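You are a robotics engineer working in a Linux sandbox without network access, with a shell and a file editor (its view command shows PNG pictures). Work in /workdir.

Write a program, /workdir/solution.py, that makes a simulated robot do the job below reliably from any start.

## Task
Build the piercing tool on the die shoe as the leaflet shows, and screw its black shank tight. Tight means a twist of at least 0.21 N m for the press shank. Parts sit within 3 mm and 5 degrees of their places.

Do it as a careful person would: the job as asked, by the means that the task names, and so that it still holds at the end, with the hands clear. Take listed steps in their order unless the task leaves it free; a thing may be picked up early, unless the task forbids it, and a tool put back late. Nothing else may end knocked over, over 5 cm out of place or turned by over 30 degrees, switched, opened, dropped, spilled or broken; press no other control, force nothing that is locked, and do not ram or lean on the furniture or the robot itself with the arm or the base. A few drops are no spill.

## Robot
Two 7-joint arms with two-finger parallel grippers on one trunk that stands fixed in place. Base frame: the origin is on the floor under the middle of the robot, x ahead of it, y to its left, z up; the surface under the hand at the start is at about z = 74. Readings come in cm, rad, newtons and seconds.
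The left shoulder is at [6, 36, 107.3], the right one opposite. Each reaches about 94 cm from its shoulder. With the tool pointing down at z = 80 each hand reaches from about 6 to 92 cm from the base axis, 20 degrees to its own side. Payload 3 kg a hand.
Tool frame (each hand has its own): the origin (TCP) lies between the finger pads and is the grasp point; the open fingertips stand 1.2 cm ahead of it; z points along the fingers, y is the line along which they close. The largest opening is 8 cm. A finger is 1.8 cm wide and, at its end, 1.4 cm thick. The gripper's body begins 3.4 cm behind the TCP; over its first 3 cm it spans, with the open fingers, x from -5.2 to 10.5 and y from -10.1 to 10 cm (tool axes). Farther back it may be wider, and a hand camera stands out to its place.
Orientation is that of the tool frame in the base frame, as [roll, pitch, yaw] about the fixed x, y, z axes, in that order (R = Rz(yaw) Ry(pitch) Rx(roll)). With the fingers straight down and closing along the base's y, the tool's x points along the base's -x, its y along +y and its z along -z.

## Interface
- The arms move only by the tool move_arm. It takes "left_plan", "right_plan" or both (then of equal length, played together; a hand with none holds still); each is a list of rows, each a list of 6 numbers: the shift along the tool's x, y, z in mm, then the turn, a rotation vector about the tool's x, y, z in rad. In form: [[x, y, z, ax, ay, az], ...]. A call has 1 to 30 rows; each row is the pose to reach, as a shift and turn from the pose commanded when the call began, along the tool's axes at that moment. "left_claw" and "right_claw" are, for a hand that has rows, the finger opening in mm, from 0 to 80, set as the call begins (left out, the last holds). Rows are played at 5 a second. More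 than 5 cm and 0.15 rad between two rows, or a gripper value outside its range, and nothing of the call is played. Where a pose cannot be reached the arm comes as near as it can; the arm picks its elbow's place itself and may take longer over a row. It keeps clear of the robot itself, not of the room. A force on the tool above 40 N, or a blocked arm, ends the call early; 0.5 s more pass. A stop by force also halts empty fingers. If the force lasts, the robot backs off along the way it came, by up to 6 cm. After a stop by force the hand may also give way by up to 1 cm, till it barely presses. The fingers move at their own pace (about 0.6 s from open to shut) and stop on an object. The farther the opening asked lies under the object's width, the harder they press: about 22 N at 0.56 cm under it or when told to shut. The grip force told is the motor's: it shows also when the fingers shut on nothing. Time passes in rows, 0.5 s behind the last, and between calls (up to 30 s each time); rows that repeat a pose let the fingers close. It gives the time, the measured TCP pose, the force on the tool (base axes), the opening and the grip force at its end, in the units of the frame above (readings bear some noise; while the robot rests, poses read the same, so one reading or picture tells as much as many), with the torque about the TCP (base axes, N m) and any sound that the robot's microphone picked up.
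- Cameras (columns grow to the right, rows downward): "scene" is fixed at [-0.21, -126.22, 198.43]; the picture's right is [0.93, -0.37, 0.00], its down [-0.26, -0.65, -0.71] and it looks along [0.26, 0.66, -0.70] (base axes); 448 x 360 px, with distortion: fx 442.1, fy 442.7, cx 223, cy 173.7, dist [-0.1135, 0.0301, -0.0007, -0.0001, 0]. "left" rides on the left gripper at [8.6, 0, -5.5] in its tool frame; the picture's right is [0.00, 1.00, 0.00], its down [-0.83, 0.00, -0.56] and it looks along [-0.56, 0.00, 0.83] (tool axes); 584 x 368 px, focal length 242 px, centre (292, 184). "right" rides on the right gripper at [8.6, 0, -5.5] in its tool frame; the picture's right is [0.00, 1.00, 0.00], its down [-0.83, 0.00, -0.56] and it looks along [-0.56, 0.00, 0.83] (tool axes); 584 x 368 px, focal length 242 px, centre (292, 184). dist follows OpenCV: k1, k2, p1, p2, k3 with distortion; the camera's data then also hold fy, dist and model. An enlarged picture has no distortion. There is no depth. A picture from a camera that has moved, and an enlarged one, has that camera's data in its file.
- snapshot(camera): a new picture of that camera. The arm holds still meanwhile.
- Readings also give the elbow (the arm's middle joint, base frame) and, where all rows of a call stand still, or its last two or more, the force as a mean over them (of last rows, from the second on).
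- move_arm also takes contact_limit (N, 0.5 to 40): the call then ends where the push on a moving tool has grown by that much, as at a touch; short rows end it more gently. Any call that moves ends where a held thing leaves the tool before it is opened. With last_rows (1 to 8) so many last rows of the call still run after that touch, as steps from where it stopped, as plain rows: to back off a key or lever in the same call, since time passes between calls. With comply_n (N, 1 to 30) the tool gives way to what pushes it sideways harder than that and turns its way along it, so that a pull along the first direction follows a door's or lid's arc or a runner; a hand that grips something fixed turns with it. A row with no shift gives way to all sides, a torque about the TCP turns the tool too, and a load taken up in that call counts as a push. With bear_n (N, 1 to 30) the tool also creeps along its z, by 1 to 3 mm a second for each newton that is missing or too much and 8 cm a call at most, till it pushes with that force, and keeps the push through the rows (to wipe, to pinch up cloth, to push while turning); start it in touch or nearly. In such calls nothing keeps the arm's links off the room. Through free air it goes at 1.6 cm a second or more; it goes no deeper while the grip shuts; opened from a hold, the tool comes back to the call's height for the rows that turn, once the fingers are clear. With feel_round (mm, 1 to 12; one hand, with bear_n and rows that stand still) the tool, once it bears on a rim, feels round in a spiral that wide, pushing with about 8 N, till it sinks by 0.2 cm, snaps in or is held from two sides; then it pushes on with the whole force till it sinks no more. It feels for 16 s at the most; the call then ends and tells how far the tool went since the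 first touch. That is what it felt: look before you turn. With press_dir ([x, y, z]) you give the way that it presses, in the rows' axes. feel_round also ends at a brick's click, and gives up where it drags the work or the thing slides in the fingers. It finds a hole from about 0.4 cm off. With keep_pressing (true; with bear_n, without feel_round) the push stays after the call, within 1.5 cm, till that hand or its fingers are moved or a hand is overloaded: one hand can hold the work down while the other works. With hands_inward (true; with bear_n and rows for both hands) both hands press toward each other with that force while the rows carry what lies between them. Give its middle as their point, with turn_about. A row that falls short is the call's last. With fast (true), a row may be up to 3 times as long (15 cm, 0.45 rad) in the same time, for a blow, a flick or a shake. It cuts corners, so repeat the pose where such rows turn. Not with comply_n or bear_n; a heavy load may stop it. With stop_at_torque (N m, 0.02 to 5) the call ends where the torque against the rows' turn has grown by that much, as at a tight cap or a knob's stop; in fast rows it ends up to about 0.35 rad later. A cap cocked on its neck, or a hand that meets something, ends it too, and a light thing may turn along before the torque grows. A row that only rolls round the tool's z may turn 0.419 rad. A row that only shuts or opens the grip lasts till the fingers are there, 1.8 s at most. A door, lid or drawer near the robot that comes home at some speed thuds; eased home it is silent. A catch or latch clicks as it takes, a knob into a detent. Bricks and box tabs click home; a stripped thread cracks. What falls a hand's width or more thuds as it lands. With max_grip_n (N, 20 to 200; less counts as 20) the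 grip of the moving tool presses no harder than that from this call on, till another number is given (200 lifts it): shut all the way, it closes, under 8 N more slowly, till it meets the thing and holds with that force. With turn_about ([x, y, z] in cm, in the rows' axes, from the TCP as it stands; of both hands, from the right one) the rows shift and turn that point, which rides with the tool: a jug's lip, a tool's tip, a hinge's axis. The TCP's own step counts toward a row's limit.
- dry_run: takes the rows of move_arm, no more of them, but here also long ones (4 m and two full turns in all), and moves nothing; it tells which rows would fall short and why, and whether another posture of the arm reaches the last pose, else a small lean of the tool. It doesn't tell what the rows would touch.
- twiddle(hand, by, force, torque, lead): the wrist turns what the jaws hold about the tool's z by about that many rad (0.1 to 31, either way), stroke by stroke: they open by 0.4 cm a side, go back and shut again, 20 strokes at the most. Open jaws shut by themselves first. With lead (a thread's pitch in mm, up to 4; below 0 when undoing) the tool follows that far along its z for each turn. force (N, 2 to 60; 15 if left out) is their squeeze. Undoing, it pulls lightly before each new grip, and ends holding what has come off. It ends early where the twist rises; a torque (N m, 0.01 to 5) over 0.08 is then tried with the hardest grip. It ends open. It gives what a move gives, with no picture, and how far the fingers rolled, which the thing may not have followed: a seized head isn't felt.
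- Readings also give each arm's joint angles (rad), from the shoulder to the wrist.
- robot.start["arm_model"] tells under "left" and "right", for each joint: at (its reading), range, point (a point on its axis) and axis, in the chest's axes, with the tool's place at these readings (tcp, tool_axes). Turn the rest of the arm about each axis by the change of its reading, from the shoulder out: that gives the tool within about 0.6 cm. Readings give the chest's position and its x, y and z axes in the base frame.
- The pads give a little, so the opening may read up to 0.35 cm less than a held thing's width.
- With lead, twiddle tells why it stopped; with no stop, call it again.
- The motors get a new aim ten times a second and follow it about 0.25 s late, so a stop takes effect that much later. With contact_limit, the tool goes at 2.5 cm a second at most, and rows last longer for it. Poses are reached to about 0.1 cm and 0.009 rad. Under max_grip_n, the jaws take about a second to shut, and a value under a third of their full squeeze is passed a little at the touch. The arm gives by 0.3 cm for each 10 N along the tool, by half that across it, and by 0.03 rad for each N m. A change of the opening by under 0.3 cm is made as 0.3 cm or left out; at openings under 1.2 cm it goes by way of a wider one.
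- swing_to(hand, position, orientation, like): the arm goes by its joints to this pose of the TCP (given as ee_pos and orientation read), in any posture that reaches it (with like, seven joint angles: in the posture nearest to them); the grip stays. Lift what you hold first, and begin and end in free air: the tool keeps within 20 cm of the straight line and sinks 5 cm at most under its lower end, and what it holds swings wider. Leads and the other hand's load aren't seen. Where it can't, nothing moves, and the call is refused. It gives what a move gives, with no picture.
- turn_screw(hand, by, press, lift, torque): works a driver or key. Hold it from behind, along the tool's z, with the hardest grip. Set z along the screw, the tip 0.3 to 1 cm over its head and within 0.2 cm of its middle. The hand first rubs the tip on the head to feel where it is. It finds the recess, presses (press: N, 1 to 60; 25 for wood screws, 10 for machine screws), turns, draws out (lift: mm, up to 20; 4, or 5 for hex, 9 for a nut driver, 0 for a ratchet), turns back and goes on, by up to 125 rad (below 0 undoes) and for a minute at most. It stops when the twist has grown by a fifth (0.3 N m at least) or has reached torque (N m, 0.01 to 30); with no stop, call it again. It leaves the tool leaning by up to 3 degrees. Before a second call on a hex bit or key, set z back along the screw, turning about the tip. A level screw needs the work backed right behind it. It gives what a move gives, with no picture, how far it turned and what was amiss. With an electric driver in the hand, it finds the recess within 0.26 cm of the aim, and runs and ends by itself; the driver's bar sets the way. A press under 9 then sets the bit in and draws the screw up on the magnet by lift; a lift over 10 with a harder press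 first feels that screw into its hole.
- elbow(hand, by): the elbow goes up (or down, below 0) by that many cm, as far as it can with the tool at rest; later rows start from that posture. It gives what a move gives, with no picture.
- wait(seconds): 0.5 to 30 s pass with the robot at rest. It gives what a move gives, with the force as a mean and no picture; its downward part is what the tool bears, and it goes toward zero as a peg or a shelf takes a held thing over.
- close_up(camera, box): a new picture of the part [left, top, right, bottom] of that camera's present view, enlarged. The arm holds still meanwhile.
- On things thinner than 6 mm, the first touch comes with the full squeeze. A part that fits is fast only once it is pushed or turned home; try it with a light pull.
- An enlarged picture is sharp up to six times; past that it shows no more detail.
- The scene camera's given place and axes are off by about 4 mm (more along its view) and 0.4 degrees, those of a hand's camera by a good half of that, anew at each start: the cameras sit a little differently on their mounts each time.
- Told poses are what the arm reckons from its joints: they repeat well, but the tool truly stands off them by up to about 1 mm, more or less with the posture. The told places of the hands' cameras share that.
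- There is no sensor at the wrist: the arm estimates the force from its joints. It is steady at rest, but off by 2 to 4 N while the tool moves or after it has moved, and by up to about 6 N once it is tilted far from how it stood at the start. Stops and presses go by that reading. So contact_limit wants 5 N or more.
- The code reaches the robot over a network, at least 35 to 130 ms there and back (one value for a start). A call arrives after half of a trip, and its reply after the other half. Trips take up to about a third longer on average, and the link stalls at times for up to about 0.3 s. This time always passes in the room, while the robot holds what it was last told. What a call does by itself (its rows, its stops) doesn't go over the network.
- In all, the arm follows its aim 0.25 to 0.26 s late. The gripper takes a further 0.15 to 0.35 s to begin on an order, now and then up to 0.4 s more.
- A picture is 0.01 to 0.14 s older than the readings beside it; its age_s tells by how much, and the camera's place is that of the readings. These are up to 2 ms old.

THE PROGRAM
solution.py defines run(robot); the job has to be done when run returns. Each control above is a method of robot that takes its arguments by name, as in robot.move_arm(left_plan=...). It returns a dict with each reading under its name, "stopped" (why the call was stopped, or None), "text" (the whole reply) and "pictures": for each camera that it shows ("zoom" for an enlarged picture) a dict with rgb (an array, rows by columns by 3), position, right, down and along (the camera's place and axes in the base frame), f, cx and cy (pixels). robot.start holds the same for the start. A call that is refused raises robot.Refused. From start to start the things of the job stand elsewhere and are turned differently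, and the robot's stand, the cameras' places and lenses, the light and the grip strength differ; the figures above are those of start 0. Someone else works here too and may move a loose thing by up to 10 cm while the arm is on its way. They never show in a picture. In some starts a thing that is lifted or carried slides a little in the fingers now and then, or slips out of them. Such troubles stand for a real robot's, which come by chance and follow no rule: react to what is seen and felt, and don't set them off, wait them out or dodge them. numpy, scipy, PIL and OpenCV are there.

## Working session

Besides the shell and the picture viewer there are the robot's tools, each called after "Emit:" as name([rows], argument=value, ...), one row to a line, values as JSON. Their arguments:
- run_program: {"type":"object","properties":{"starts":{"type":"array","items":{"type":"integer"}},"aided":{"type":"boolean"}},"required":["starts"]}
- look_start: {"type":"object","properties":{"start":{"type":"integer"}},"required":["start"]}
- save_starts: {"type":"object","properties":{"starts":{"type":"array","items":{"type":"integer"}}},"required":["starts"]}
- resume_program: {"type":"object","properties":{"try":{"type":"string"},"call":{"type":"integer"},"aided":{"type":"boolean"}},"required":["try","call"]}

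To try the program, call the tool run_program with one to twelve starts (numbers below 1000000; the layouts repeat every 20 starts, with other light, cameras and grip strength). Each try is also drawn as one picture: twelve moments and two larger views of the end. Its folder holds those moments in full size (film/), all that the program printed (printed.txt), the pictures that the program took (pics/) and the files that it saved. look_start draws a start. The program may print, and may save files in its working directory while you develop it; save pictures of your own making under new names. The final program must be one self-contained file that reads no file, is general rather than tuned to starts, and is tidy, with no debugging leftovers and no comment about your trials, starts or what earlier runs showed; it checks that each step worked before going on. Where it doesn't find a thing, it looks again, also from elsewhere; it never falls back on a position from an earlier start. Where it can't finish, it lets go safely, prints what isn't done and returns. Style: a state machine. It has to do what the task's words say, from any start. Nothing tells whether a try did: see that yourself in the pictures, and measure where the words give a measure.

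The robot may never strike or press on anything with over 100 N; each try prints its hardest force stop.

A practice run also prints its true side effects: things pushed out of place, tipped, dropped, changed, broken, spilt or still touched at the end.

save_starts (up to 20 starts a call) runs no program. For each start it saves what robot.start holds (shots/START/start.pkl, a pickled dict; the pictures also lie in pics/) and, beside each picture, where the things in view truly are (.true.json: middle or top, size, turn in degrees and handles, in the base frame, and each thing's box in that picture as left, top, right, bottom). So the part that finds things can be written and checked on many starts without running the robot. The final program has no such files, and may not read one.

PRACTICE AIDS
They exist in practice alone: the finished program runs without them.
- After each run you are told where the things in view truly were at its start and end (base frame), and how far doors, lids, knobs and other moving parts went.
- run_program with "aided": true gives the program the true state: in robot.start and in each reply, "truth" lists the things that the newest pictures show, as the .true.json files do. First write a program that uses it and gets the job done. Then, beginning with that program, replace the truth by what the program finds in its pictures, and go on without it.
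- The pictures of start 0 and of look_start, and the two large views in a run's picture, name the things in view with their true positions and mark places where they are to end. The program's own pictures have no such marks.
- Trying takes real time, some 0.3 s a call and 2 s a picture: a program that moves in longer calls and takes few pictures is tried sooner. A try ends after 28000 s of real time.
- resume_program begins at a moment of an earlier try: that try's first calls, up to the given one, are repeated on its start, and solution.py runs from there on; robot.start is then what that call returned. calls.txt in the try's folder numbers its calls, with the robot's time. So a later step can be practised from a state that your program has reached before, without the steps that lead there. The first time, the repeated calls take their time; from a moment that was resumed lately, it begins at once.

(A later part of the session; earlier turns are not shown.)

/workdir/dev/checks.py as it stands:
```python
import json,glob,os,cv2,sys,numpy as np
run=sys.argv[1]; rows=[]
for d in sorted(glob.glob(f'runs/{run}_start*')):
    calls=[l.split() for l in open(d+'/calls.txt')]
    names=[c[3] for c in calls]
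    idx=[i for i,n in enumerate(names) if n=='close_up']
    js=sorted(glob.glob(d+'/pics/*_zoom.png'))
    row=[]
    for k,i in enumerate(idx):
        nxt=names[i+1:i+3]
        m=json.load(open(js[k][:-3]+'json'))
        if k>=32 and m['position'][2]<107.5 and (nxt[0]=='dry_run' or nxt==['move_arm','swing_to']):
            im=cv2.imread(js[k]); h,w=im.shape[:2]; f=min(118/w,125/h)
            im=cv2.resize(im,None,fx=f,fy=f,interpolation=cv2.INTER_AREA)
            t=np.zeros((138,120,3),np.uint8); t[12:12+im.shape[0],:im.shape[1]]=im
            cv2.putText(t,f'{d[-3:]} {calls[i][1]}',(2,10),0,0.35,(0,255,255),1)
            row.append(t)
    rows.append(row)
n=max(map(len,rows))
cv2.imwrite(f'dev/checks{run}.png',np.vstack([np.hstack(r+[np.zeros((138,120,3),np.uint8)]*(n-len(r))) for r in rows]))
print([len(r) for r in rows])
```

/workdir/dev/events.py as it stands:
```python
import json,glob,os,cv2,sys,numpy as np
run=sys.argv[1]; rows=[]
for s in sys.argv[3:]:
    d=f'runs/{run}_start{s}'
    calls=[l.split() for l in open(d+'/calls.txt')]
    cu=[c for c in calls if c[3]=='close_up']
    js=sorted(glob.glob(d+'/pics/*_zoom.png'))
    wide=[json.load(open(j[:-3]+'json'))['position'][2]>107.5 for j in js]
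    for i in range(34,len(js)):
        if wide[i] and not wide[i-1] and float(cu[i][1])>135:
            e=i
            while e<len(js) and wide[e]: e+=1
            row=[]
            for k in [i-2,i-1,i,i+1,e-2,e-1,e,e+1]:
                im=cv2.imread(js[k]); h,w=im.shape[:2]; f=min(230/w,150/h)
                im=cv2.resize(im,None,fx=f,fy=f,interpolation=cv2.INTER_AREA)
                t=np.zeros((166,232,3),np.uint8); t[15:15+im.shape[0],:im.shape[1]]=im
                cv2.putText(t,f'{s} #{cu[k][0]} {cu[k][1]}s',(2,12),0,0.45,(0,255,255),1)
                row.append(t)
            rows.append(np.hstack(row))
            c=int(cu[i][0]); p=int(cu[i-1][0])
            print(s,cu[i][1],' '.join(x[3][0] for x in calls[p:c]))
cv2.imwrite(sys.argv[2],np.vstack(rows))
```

```bash
cd /workdir && cmp solution.py runs/056_start200/solution.py && cp solution.py final_v2.py && echo same; cat runs/056_start*/printed.txt | wc -c
```

```text
same
0
```

Emit:
run_program(starts=[210,211,212,213,214,215,216,217,218,219])

```text
start 210: the program ran to its end; ended at 902 s after 495 calls; force stops 0; side effects: none; picture: runs/057_start210/film.png
truly, at the start (base frame, cm): guide pillar middle [60.0, 27.9, 80.8], turned -86.0 degrees; die button middle [52.9, 19.6, 75.2], turned -91.0 degrees; bronze pillar collar middle [49.9, 11.3, 74.8], turned -168.0 degrees; red rubber spring middle [32.4, 9.7, 75.5], turned 147.0 degrees; piercing punch middle [58.9, 35.4, 77.1], turned 0.0 degrees; guide pillar middle [60.3, 23.1, 80.8], turned -86.0 degrees; die button middle [58.7, 4.0, 75.2], turned 70.0 degrees; bronze pillar collar middle [40.4, 29.7, 74.8], turned -32.0 degrees; red rubber spring middle [38.0, 19.8, 75.5], turned -141.0 degrees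; piercing punch middle [47.6, 26.3, 77.1], turned 6.0 degrees; yellow stripper plate middle [30.3, -6.1, 74.5], turned -88.0 degrees; punch plate middle [40.5, -29.3, 76.6], turned 145.0 degrees; blue top plate middle [65.3, -35.4, 74.6], turned -180.0 degrees; press shank middle [37.3, -10.1, 75.4], turned -36.0 degrees; pillar block middle [60.4, 20.7, 75.7], turned -86.0 degrees; die shoe middle [47.0, -5.0, 75.4], turned -90.0 degrees
truly, at the end (base frame, cm): guide pillar middle [47.1, 1.9, 80.8], turned -31.0 degrees; die button middle [47.0, -2.2, 76.8], turned -136.0 degrees; bronze pillar collar middle [47.0, -12.0, 77.6], turned -49.0 degrees; red rubber spring middle [46.9, -12.1, 80.9], turned -125.0 degrees; piercing punch middle [47.0, -7.9, 81.7], turned -32.0 degrees; guide pillar middle [46.9, -12.1, 80.8], turned -31.0 degrees; die button middle [47.0, -7.8, 76.8], turned -5.0 degrees; bronze pillar collar middle [47.0, 2.0, 77.6], turned 12.0 degrees; red rubber spring middle [47.1, 1.9, 80.9], turned -49.0 degrees; piercing punch middle [47.1, -2.3, 81.7], turned -11.0 degrees; yellow stripper plate middle [47.0, -5.1, 78.9], turned -91.0 degrees; punch plate middle [47.0, -5.1, 85.0], turned 89.0 degrees; blue top plate middle [47.0, -5.1, 85.5], turned -92.0 degrees; press shank middle [47.0, -5.1, 88.1], turned -137.0 degrees

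start 211: the program ran to its end; ended at 832 s after 434 calls; force stops 0; side effects: none; picture: runs/057_start211/film.png
truly, at the start (base frame, cm): guide pillar middle [57.3, 19.9, 80.8], turned -93.0 degrees; die button middle [33.0, -13.5, 75.2], turned -107.0 degrees; bronze pillar collar middle [54.5, -15.4, 74.8], turned 19.0 degrees; red rubber spring middle [49.3, 32.5, 75.5], turned 112.0 degrees; piercing punch middle [48.8, 15.3, 77.1], turned -155.0 degrees; guide pillar middle [57.0, 15.1, 80.8], turned -93.0 degrees; die button middle [35.5, 2.8, 75.2], turned -66.0 degrees; bronze pillar collar middle [38.7, 32.5, 74.8], turned 3.0 degrees; red rubber spring middle [35.1, 24.2, 75.5], turned -169.0 degrees; piercing punch middle [41.1, 3.3, 77.1], turned 50.0 degrees; yellow stripper plate middle [31.0, -28.9, 74.5], turned 98.0 degrees; punch plate middle [39.4, -39.8, 76.6], turned -87.0 degrees; blue top plate middle [53.0, -47.8, 74.6], turned 125.0 degrees; press shank middle [46.9, -30.9, 75.4], turned 54.0 degrees; leaflet middle [75.3, -22.8, 87.3], turned -83.0 degrees; pillar block middle [56.9, 12.7, 75.7], turned -93.0 degrees
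truly, at the end (base frame, cm): guide pillar middle [42.1, -8.0, 80.8], turned -30.0 degrees; bronze pillar collar middle [42.0, -8.0, 77.6], turned -26.0 degrees; red rubber spring middle [42.1, -7.9, 80.9], turned 158.0 degrees; piercing punch middle [42.1, -12.1, 81.7], turned -171.0 degrees; guide pillar middle [42.0, -22.0, 80.8], turned -46.0 degrees; bronze pillar collar middle [42.0, -22.0, 77.6], turned -117.0 degrees; red rubber spring middle [41.9, -22.0, 80.9], turned 85.0 degrees; piercing punch middle [42.0, -17.8, 81.7], turned 65.0 degrees; yellow stripper plate middle [42.0, -15.0, 78.9], turned 89.0 degrees; punch plate middle [42.0, -14.9, 85.0], turned -91.0 degrees; blue top plate middle [42.0, -15.0, 85.5], turned -91.0 degrees; press shank middle [42.0, -14.9, 88.1], turned -54.0 degrees

start 212: the program ran to its end; ended at 887 s after 451 calls; force stops 1, the hardest at 40 N; side effects: none; picture: runs/057_start212/film.png
truly, at the start (base frame, cm): guide pillar middle [53.8, 16.9, 80.8], turned -92.0 degrees; die button middle [42.5, 18.3, 75.2], turned 73.0 degrees; bronze pillar collar middle [26.0, -18.0, 74.8], turned 173.0 degrees; red rubber spring middle [42.3, 2.3, 75.5], turned 162.0 degrees; piercing punch middle [60.2, 20.5, 77.1], turned -156.0 degrees; guide pillar middle [53.7, 12.1, 80.8], turned -92.0 degrees; die button middle [35.4, 2.7, 75.2], turned -93.0 degrees; bronze pillar collar middle [27.0, -1.2, 74.8], turned 10.0 degrees; red rubber spring middle [32.9, 13.9, 75.5], turned 60.0 degrees; piercing punch middle [49.2, 22.8, 77.1], turned -54.0 degrees; yellow stripper plate middle [40.6, -35.4, 74.5], turned -176.0 degrees; punch plate middle [56.7, -49.4, 76.6], turned 161.0 degrees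; blue top plate middle [54.7, -14.7, 74.6], turned 75.0 degrees; press shank middle [27.1, -24.1, 75.4], turned -97.0 degrees; die shoe middle [42.0, -15.0, 75.4], turned -90.0 degrees; leaflet middle [74.5, -20.7, 87.3], turned -82.0 degrees
truly, at the end (base frame, cm): guide pillar middle [41.9, -22.0, 80.8], turned -180.0 degrees; bronze pillar collar middle [42.0, -22.0, 77.6], turned -97.0 degrees; red rubber spring middle [41.8, -22.0, 80.9], turned 41.0 degrees; piercing punch middle [41.9, -17.8, 81.7], turned -172.0 degrees; guide pillar middle [42.1, -8.0, 80.8], turned -180.0 degrees; red rubber spring middle [42.1, -8.0, 80.9], turned -31.0 degrees; piercing punch middle [42.0, -12.2, 81.7], turned -70.0 degrees; yellow stripper plate middle [42.0, -15.0, 78.9], turned -91.0 degrees; punch plate middle [41.9, -15.0, 85.0], turned -91.0 degrees; blue top plate middle [42.0, -15.0, 85.5], turned 88.0 degrees; press shank middle [41.9, -15.0, 88.1], turned -39.0 degrees

start 213: the program ran to its end; ended at 865 s after 495 calls; force stops 0; side effects: none; picture: runs/057_start213/film.png
truly, at the start (base frame, cm): guide pillar middle [70.5, 22.2, 80.8], turned -98.0 degrees; die button middle [44.7, 28.4, 75.2], turned -89.0 degrees; bronze pillar collar middle [70.2, -0.5, 74.8], turned -35.0 degrees; red rubber spring middle [42.0, 8.2, 75.5], turned -110.0 degrees; piercing punch middle [60.4, 4.2, 77.1], turned 136.0 degrees; guide pillar middle [69.8, 17.5, 80.8], turned -98.0 degrees; die button middle [51.7, 14.8, 75.2], turned 78.0 degrees; bronze pillar collar middle [44.9, 0.2, 74.8], turned -118.0 degrees; red rubber spring middle [48.6, 20.9, 75.5], turned 63.0 degrees; piercing punch middle [73.9, -17.1, 77.1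], turned -79.0 degrees; yellow stripper plate middle [43.8, -41.6, 74.5], turned 58.0 degrees; punch plate middle [54.0, -35.0, 76.6], turned -90.0 degrees; blue top plate middle [70.2, -37.6, 74.6], turned 169.0 degrees; press shank middle [44.1, -22.4, 75.4], turned 41.0 degrees; die shoe middle [57.0, -10.0, 75.4], turned -90.0 degrees; pillar block middle [69.5, 15.1, 75.7], turned -98.0 degrees
truly, at the end (base frame, cm): guide pillar middle [57.1, -3.0, 80.8], turned -31.0 degrees; bronze pillar collar middle [57.0, -17.0, 77.6], turned -65.0 degrees; red rubber spring middle [57.1, -3.0, 80.9], turned 161.0 degrees; piercing punch middle [57.1, -7.2, 81.7], turned 105.0 degrees; guide pillar middle [57.0, -17.0, 80.8], turned -28.0 degrees; bronze pillar collar middle [57.1, -3.0, 77.6], turned -44.0 degrees; red rubber spring middle [57.0, -17.0, 80.9], turned -44.0 degrees; piercing punch middle [57.0, -12.8, 81.7], turned -65.0 degrees; yellow stripper plate middle [57.1, -10.0, 78.9], turned 89.0 degrees; punch plate middle [57.1, -10.0, 85.0], turned -90.0 degrees; blue top plate middle [57.1, -10.0, 85.5], turned -91.0 degrees; press shank middle [57.1, -10.0, 88.1], turned 32.0 degrees

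start 214: the program ran to its end; ended at 778 s after 426 calls; force stops 0; side effects: none; picture: runs/057_start214/film.png
truly, at the start (base frame, cm): guide pillar middle [65.6, 30.5, 80.8], turned -84.0 degrees; die button middle [56.0, 14.7, 75.2], turned -42.0 degrees; bronze pillar collar middle [43.4, -4.6, 74.8], turned -176.0 degrees; red rubber spring middle [41.4, 30.0, 75.5], turned 12.0 degrees; piercing punch middle [41.1, 12.1, 77.1], turned 165.0 degrees; guide pillar middle [66.1, 25.7, 80.8], turned -84.0 degrees; die button middle [37.2, -2.3, 75.2], turned -6.0 degrees; bronze pillar collar middle [61.1, 1.1, 74.8], turned -8.0 degrees; red rubber spring middle [51.6, 23.8, 75.5], turned 81.0 degrees; piercing punch middle [61.0, -14.9, 77.1], turned -155.0 degrees; yellow stripper plate middle [36.7, -30.2, 74.5], turned 95.0 degrees; punch plate middle [45.9, -29.9, 76.6], turned 89.0 degrees; blue top plate middle [64.4, -28.9, 74.6], turned 83.0 degrees; press shank middle [69.8, -13.6, 75.4], turned 68.0 degrees; die shoe middle [52.0, -5.0, 75.4], turned -90.0 degrees; pillar block middle [66.3, 23.3, 75.7], turned -84.0 degrees
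truly, at the end (base frame, cm): guide pillar middle [51.9, -12.0, 80.8], turned -30.0 degrees; die button middle [52.1, -2.2, 76.8], turned 30.0 degrees; bronze pillar collar middle [52.0, 2.0, 77.6], turned 7.0 degrees; red rubber spring middle [51.9, -12.0, 80.9], turned 76.0 degrees; piercing punch middle [52.1, -2.2, 81.7], turned 133.0 degrees; guide pillar middle [52.1, 2.0, 80.8], turned -30.0 degrees; bronze pillar collar middle [52.0, -12.0, 77.6], turned 157.0 degrees; red rubber spring middle [52.1, 2.0, 80.9], turned 140.0 degrees; piercing punch middle [52.0, -7.8, 81.7], turned -95.0 degrees; yellow stripper plate middle [52.0, -5.0, 78.9], turned 90.0 degrees; punch plate middle [52.0, -5.0, 85.0], turned 89.0 degrees; blue top plate middle [52.0, -5.0, 85.5], turned 89.0 degrees; press shank middle [52.0, -5.0, 88.1], turned -116.0 degrees

start 215: the program ran to its end; ended at 1062 s after 438 calls; force stops 1, the hardest at 40 N; side effects: none; picture: runs/057_start215/film.png
truly, at the start (base frame, cm): guide pillar middle [44.9, 37.7, 80.8], turned -87.0 degrees; die button middle [32.0, 5.8, 75.2], turned 177.0 degrees; bronze pillar collar middle [52.0, -4.1, 74.8], turned -3.0 degrees; red rubber spring middle [29.4, -0.9, 75.5], turned -95.0 degrees; piercing punch middle [66.5, 37.9, 77.1], turned 88.0 degrees; guide pillar middle [45.1, 32.9, 80.8], turned -87.0 degrees; die button middle [28.5, 26.4, 75.2], turned 141.0 degrees; bronze pillar collar middle [52.1, 12.1, 74.8], turned 64.0 degrees; red rubber spring middle [43.3, 14.3, 75.5], turned -100.0 degrees; piercing punch middle [37.3, 18.6, 77.1], turned 127.0 degrees; yellow stripper plate middle [31.7, -16.8, 74.5], turned 97.0 degrees; punch plate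 middle [39.0, -25.0, 76.6], turned -90.0 degrees; blue top plate middle [57.4, -18.0, 74.6], turned -85.0 degrees; press shank middle [45.7, -16.3, 75.4], turned 118.0 degrees; leaflet middle [76.3, -1.9, 87.3], turned -96.0 degrees; pillar block middle [45.3, 30.5, 75.7], turned -87.0 degrees
truly, at the end (base frame, cm): guide pillar middle [41.8, -7.0, 80.8], turned -45.0 degrees; die button middle [42.0, 2.7, 76.8], turned -29.0 degrees; bronze pillar collar middle [41.9, -7.0, 77.6], turned 11.0 degrees; piercing punch middle [41.9, -2.8, 81.7], turned 56.0 degrees; guide pillar middle [42.1, 7.0, 80.8], turned -28.0 degrees; bronze pillar collar middle [42.0, 7.0, 77.6], turned 93.0 degrees; red rubber spring middle [41.8, -7.0, 80.9], turned 156.0 degrees; piercing punch middle [42.1, 2.8, 81.7], turned 65.0 degrees; yellow stripper plate middle [42.0, 0.0, 78.9], turned 89.0 degrees; punch plate middle [42.0, 0.0, 85.0], turned -92.0 degrees; blue top plate middle [42.0, 0.0, 85.5], turned -92.0 degrees; press shank middle [42.0, 0.0, 88.1], turned 47.0 degrees

start 216: the program ran to its end; ended at 828 s after 452 calls; force stops 0; side effects: none; picture: runs/057_start216/film.png
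truly, at the start (base frame, cm): guide pillar middle [50.6, 15.2, 80.8], turned -90.0 degrees; die button middle [40.7, 17.1, 75.2], turned -95.0 degrees; bronze pillar collar middle [29.3, -21.6, 74.8], turned -17.0 degrees; red rubber spring middle [27.4, -9.0, 75.5], turned -155.0 degrees; piercing punch middle [66.1, 21.6, 77.1], turned 73.0 degrees; guide pillar middle [50.6, 10.4, 80.8], turned -90.0 degrees; die button middle [39.0, 6.6, 75.2], turned 54.0 degrees; bronze pillar collar middle [36.7, -0.5, 74.8], turned 47.0 degrees; red rubber spring middle [39.7, 33.0, 75.5], turned -1.0 degrees; piercing punch middle [27.6, 19.8, 77.1], turned 125.0 degrees; yellow stripper plate middle [32.2, -41.6, 74.5], turned 78.0 degrees; punch plate middle [55.0, -14.3, 76.6], turned -72.0 degrees; blue top plate middle [40.6, -38.0, 74.6], turned -93.0 degrees; press shank middle [46.7, -31.2, 75.4], turned -91.0 degrees; die shoe middle [42.0, -15.0, 75.4], turned -90.0 degrees; leaflet middle [74.3, -12.4, 87.3], turned -92.0 degrees
truly, at the end (base frame, cm): guide pillar middle [41.9, -22.0, 80.8], turned -30.0 degrees; piercing punch middle [42.0, -17.7, 81.7], turned 57.0 degrees; bronze pillar collar middle [42.0, -22.0, 77.6], turned 78.0 degrees; red rubber spring middle [41.9, -22.0, 80.9], turned 29.0 degrees; yellow stripper plate middle [42.0, -15.0, 78.9], turned 89.0 degrees; punch plate middle [42.0, -15.0, 85.0], turned -91.0 degrees; blue top plate middle [42.0, -15.0, 85.5], turned -91.0 degrees; press shank middle [42.0, -15.0, 88.1], turned 176.0 degrees

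start 217: the program ran to its end; ended at 916 s after 493 calls; force stops 0; side effects: none; picture: runs/057_start217/film.png
truly, at the start (base frame, cm): guide pillar middle [55.7, 28.2, 80.8], turned -90.0 degrees; die button middle [36.5, -20.1, 75.2], turned -63.0 degrees; bronze pillar collar middle [27.5, 33.2, 74.8], turned -38.0 degrees; red rubber spring middle [27.4, 8.1, 75.5], turned -61.0 degrees; piercing punch middle [31.5, 24.3, 77.1], turned 9.0 degrees; guide pillar middle [55.8, 23.4, 80.8], turned -90.0 degrees; die button middle [28.8, -17.8, 75.2], turned -40.0 degrees; bronze pillar collar middle [37.3, 36.5, 74.8], turned 123.0 degrees; red rubber spring middle [30.2, 15.5, 75.5], turned -53.0 degrees; piercing punch middle [36.5, 19.5, 77.1], turned -90.0 degrees; yellow stripper plate middle [29.9, -33.8, 74.5], turned -87.0 degrees; punch plate middle [38.4, -34.9, 76.6], turned -101.0 degrees; blue top plate middle [49.9, -32.8, 74.6], turned -73.0 degrees; press shank middle [33.8, -8.4, 75.4], turned -34.0 degrees; leaflet middle [67.6, -16.9, 87.3], turned -89.0 degrees; pillar block middle [55.8, 21.0, 75.7], turned -90.0 degrees
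truly, at the end (base frame, cm): guide pillar middle [42.0, 2.0, 80.8], turned -29.0 degrees; red rubber spring middle [42.0, -12.0, 80.9], turned 44.0 degrees; guide pillar middle [42.0, -12.0, 80.8], turned -28.0 degrees; bronze pillar collar middle [42.0, -12.0, 77.6], turned 164.0 degrees; yellow stripper plate middle [42.0, -5.0, 78.9], turned -90.0 degrees; punch plate middle [42.0, -5.0, 85.0], turned -90.0 degrees; blue top plate middle [42.0, -5.0, 85.5], turned -90.0 degrees; press shank middle [42.0, -5.0, 88.1], turned 103.0 degrees

start 218: the program ran to its end; ended at 796 s after 413 calls; force stops 0; side effects: none; picture: runs/057_start218/film.png
truly, at the start (base frame, cm): guide pillar middle [57.2, 31.9, 80.8], turned -91.0 degrees; die button middle [27.5, 19.2, 75.2], turned -144.0 degrees; bronze pillar collar middle [54.2, -1.9, 74.8], turned 117.0 degrees; red rubber spring middle [41.8, 24.6, 75.5], turned -169.0 degrees; piercing punch middle [28.0, 26.1, 77.1], turned 90.0 degrees; guide pillar middle [57.1, 27.1, 80.8], turned -91.0 degrees; die button middle [33.3, -3.2, 75.2], turned -149.0 degrees; bronze pillar collar middle [26.4, -7.8, 74.8], turned -6.0 degrees; red rubber spring middle [41.5, 30.8, 75.5], turned 142.0 degrees; piercing punch middle [33.6, -9.7, 77.1], turned 28.0 degrees; yellow stripper plate middle [27.4, -27.1, 74.5], turned 86.0 degrees; punch plate middle [39.3, -33.1, 76.6], turned 99.0 degrees; blue top plate middle [50.2, -42.0, 74.6], turned 86.0 degrees; press shank middle [54.9, -20.8, 75.4], turned -119.0 degrees; pillar block middle [57.0, 24.7, 75.7], turned -91.0 degrees; leaflet middle [71.0, -10.9, 87.3], turned -91.0 degrees
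truly, at the end (base frame, cm): guide pillar middle [41.9, -12.0, 80.8], turned -47.0 degrees; bronze pillar collar middle [42.0, -12.0, 77.6], turned 116.0 degrees; red rubber spring middle [42.1, 2.1, 80.9], turned -106.0 degrees; guide pillar middle [42.1, 2.0, 80.8], turned -30.0 degrees; red rubber spring middle [41.9, -12.0, 80.9], turned -160.0 degrees; yellow stripper plate middle [42.0, -4.9, 78.9], turned 90.0 degrees; punch plate middle [42.0, -4.9, 85.0], turned 89.0 degrees; blue top plate middle [42.0, -4.9, 85.5], turned 88.0 degrees; press shank middle [42.0, -4.9, 88.1], turned -109.0 degrees

start 219: the program ran to its end; ended at 863 s after 478 calls; force stops 0; side effects: none; picture: runs/057_start219/film.png
truly, at the start (base frame, cm): guide pillar middle [56.5, 33.5, 80.8], turned -92.0 degrees; bronze pillar collar middle [64.9, 44.0, 74.8], turned 34.0 degrees; red rubber spring middle [37.3, 12.0, 75.5], turned -120.0 degrees; piercing punch middle [51.8, 18.8, 77.1], turned -116.0 degrees; guide pillar middle [56.4, 28.7, 80.8], turned -92.0 degrees; die button middle [41.3, 31.4, 75.2], turned 99.0 degrees; bronze pillar collar middle [46.3, 15.7, 74.8], turned -109.0 degrees; red rubber spring middle [69.3, 29.6, 75.5], turned -92.0 degrees; piercing punch middle [37.9, 47.0, 77.1], turned 81.0 degrees; punch plate middle [49.6, -34.6, 76.6], turned -93.0 degrees; blue top plate middle [60.7, -18.8, 74.6], turned -80.0 degrees; press shank middle [60.6, 9.1, 75.4], turned -131.0 degrees; pillar block middle [56.3, 26.3, 75.7], turned -92.0 degrees; die shoe middle [47.0, 0.0, 75.4], turned -90.0 degrees; leaflet middle [81.4, 3.6, 87.3], turned -98.0 degrees
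truly, at the end (base frame, cm): guide pillar middle [47.0, -7.0, 80.8], turned -44.0 degrees; die button middle [47.0, 2.8, 76.8], turned -144.0 degrees; bronze pillar collar middle [47.0, 7.0, 77.6], turned 34.0 degrees; red rubber spring middle [46.9, -7.0, 80.9], turned -61.0 degrees; piercing punch middle [47.0, 2.8, 81.7], turned -132.0 degrees; guide pillar middle [47.0, 7.0, 80.8], turned -30.0 degrees; die button middle [47.0, -2.9, 76.8], turned 90.0 degrees; bronze pillar collar middle [47.0, -7.0, 77.6], turned -5.0 degrees; red rubber spring middle [47.1, 7.0, 80.9], turned -46.0 degrees; piercing punch middle [46.9, -2.8, 81.7], turned 35.0 degrees; yellow stripper plate middle [47.0, 0.0, 78.9], turned 90.0 degrees; punch plate middle [47.0, 0.0, 85.0], turned -91.0 degrees; blue top plate middle [47.0, 0.0, 85.5], turned -91.0 degrees; press shank middle [47.0, 0.0, 88.1], turned -41.0 degrees
```

```bash
cd /workdir && cmp solution.py runs/057_start219/solution.py && echo same; echo "printed bytes: $(cat runs/057_start*/printed.txt | wc -c)"; for s in $(seq 210 219); do echo -n "$s: "; grep twiddle runs/057_start$s/calls.txt | awk '{printf "#%s %s  ",$1,$2}'; echo; done; tail -22 runs/057_start215/calls.txt | tr '\n' '|'; echo; python3 dev/events.py 057 dev/ev057.png $(seq 210 219); python3 dev/checks.py 057; python3 dev/checks.py 056; python3 dev/events.py 056 dev/ev056.png $(seq 200 209)
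```

```text
same
printed bytes: 0
210: #487 831.3  #488 881.0  #489 893.7  
211: #426 757.8  #427 804.5  #428 816.8  
212: #444 813.7  #445 867.7  #446 880.6  
213: #487 804.2  #488 840.5  #489 853.8  
214: #419 710.2  #420 758.4  #421 771.3  
215: #427 762.4  #428 827.9  #429 891.1  #430 940.8  #431 1000.7  #432 1051.6  
216: #444 769.5  #445 805.0  #446 817.2  
217: #485 856.6  #486 892.3  #487 905.3  
218: #405 724.2  #406 772.6  #407 785.2  
219: #471 798.4  #472 844.3  #473 856.1  
417 684.9 s move_arm|418 686.5 s move_arm|419 687.0 s dry_run|420 691.3 s move_arm|421 691.4 s close_up|422 692.5 s move_arm|423 693.3 s move_arm|424 696.1 s move_arm|425 697.1 s move_arm|426 698.1 s move_arm|427 762.4 s twiddle|428 827.9 s twiddle|429 891.1 s twiddle|430 940.8 s twiddle|431 1000.7 s twiddle|432 1051.6 s twiddle|433 1052.9 s move_arm|434 1054.3 s move_arm|435 1054.4 s close_up|436 1054.7 s close_up|437 1059.9 s move_arm|438 1061.7 s swing_to|
210 664.7 m m m m d m m m m m c
213 199.6 m m m m d m m m m m m c
213 501.2 m m m m c
213 711.5 m m m m d m m m m m m c
216 199.5 m m m m m m m m c
217 521.3 m m m m m m m m c
217 630.2 m m m m m m m m c
219 502.8 m m m m d m m m m m c
219 625.7 m m m m m m m m c
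[11, 13, 11, 13, 12, 11, 12, 15, 13, 10]
[9, 9, 12, 11, 11, 12, 9, 12, 12, 9]
201 222.5 m m s m m m c
206 495.3 m m m m m m m m c
206 571.2 m m m m c
207 429.3 m m m m m m m c
207 583.2 m m m m m m c
207 603.9 m m m m m m c
208 364.3 m m m m d m m m m m c
208 392.4 m m m m c
```

View /workdir/dev/ev057.png

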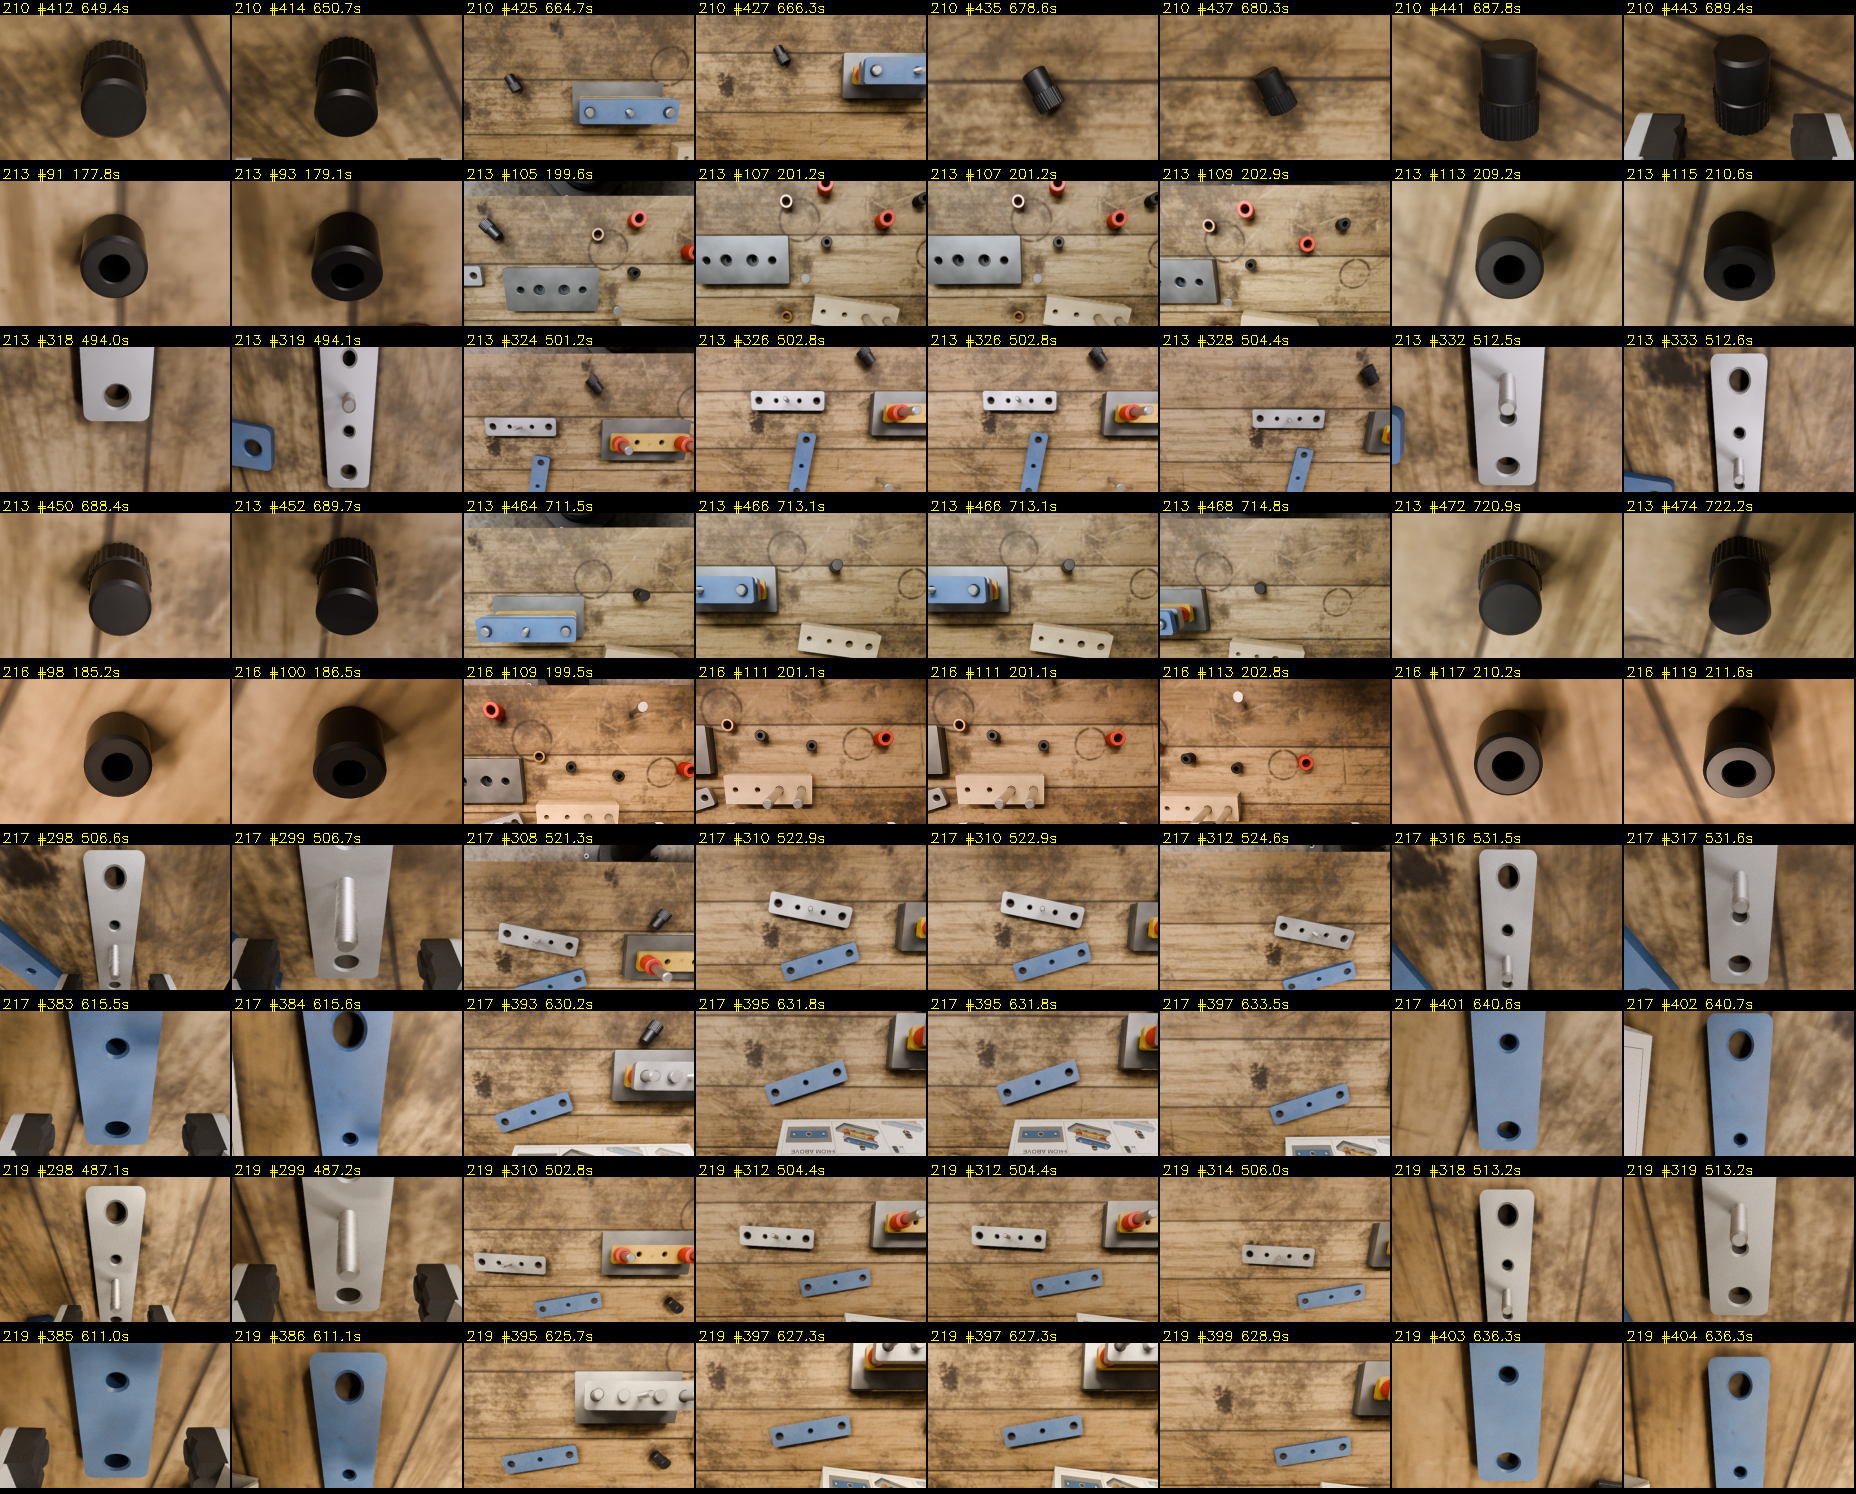

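View /workdir/dev/checks057.png

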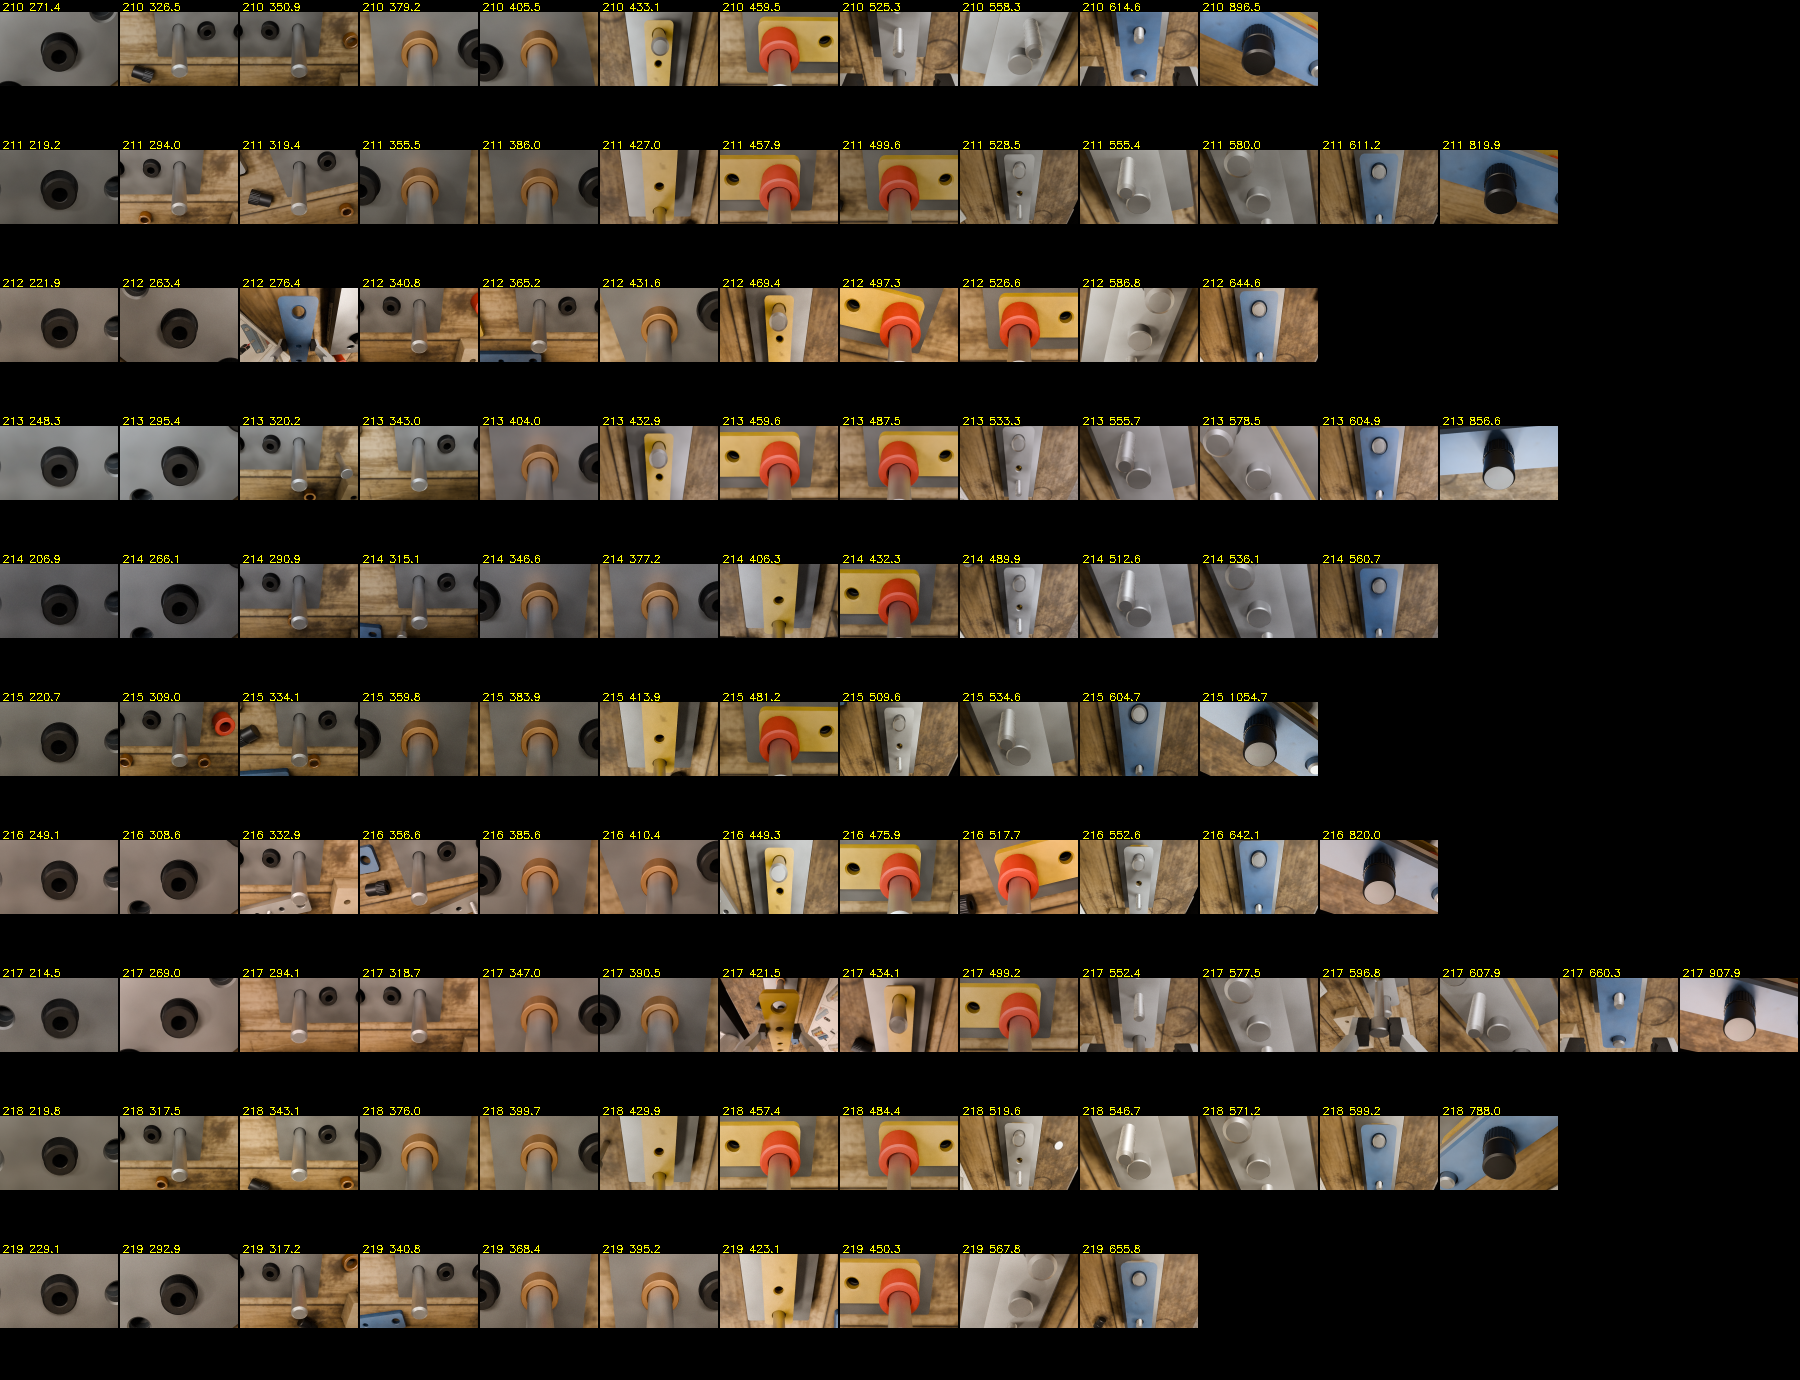

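```bash
cd /workdir && cmp solution.py final_v2.py && echo same && ls runs | tail -25 && tail -20 runs/057_start215/calls.txt && grep -n "def screw" -A70 solution.py
```

```text
same
054_start149
055_start104
055_start144
055_start164
055_start184
056_start200
056_start201
056_start202
056_start203
056_start204
056_start205
056_start206
056_start207
056_start208
056_start209
057_start210
057_start211
057_start212
057_start213
057_start214
057_start215
057_start216
057_start217
057_start218
057_start219
419 687.0 s dry_run
420 691.3 s move_arm
421 691.4 s close_up
422 692.5 s move_arm
423 693.3 s move_arm
424 696.1 s move_arm
425 697.1 s move_arm
426 698.1 s move_arm
427 762.4 s twiddle
428 827.9 s twiddle
429 891.1 s twiddle
430 940.8 s twiddle
431 1000.7 s twiddle
432 1051.6 s twiddle
433 1052.9 s move_arm
434 1054.3 s move_arm
435 1054.4 s close_up
436 1054.7 s close_up
437 1059.9 s move_arm
438 1061.7 s swing_to
1828:    def screw(self):
1829-        """Turns the shank in until the twist has been felt twice."""
1830-        self.straddle()
1831-        felt = 0
1832-        for _ in range(6):
1833-            felt += felt < 2 and self.twiddle(1, TWIST) > TIGHT
1834-        self.let_go()
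1835-        if self.height_over_seat() > 0.3 and felt:
1836-            return self.unscrew
1837-        if felt < 2:
1838-            raise Setback("the press shank did not get tight")
1839-        return self.check
1840-
1841-    def unscrew(self):
1842-        """Takes a shank off again that jammed before it was home."""
1843-        self.straddle()
1844-        self.grip = inverse(tool_pose(SHANK.grip * Z))
1845-        for _ in range(4):
1846-            if not self.holding():
1847-                self.twiddle(-1, 2 * TWIST)
1848-        self.go(shifted(self.hand.aim, 1.5 * Z), shift=0.5, contact_limit=10)
1849-        raise Setback("the press shank jammed on its thread")
1850-
1851-    # ---- when something goes wrong
1852-
1853-    def recover(self):
1854-        """Gets the hand clear and takes a fresh look round the place where it was."""
1855-        hand, bench = self.hand, self.bench
1856-        if any(other.shoe is None for other in self.hands):
1857-            return self.survey
1858-        if self.holding():
1859-            hand.move(shifted(hand.aim, 1.5 * Z), shift=1.0)
1860-            return self.put_down
1861-        if self.grasp:
1862-            hand.set_fingers(max(hand.opening, self.grasp.opening))
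1863-            bench.things = [thing for thing in bench.things if thing is not self.part or thing.built_in]
1864-            self.lost = self.part if self.grip is None else Thing(self.part.kind, hand.pose @ self.grip)
1865-        self.grasp = self.grip = None
1866-        self.shots = self.look_round(hand.pose[:3, 3])
1867-        return self.find_parts
1868-
1869-    def give_up(self):
1870-        print("Not done:", ", ".join(kind.name for kind, _ in self.steps), "-", self.setbacks[-1])
1871-        if self.holding():
1872-            self.hand.move(raised_to(self.hand.aim, self.bench.top + 1.5), shift=0.4, contact_limit=8)
1873-            self.let_go()
1874-        return self.finish
1875-
1876-    def finish(self):
1877-        self.park(self.hand)
1878-
1879-
1880-def run(robot):
1881-    Job(robot).run()
```

```bash
cd /workdir && ls -la runs/057_start215 | head -30; ls runs/057_start215/film; cat mk.sh; ls dev
```

```text
total 1624
drwxr-xr-x   4 agent agent    4096 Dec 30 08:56 .
drwxr-xr-x 153 agent agent    4096 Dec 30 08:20 ..
-rw-r--r--   1 agent agent    8997 Jan  1  1970 calls.txt
drwxr-xr-x   2 agent agent    4096 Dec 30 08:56 film
-rw-r--r--   1 agent agent 1524870 Jan  1  1970 film.png
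drwxr-xr-x   2 agent agent   12288 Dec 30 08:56 pics
-rw-r--r--   1 agent agent       0 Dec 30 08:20 printed.txt
-rw-r--r--   1 agent agent   94678 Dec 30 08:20 solution.py
00_0s.png
01_24s.png
02_64s.png
03_122s.png
04_170s.png
05_240s.png
06_302s.png
07_419s.png
08_517s.png
09_647s.png
10_1001s.png
11_1062s.png
#!/bin/bash
# usage: mk.sh [extra dev files]; "mk.sh final" builds without hooks
cd /workdir
cat src/[a-z]_*.py > solution.py
if [ "$1" != final ]; then cat dev/hooks.py "$@" >> solution.py; fi
python3 -m py_compile solution.py && wc -l solution.py
aid.py
base.py
cal9.pkl
checks.py
checks052.png
checks053.png
checks056.png
checks057.png
drops.py
ed.py
ev052.png
ev053a.png
ev053b.png
ev056.png
ev057.png
events.py
feel.py
fk.py
hooks.py
identshow.py
identstat.py
identstat0.pkl
identstat1.pkl
jam.py
noscrew.py
nostop.py
off.py
old_job.py
probe.py
quit.py
shankedges.py
shankfit.py
shankprof.py
shankset.pkl
shankset.py
shankviews.pkl
t144.png
t144.py
tw.py
u.py
v0.py
x.py
```

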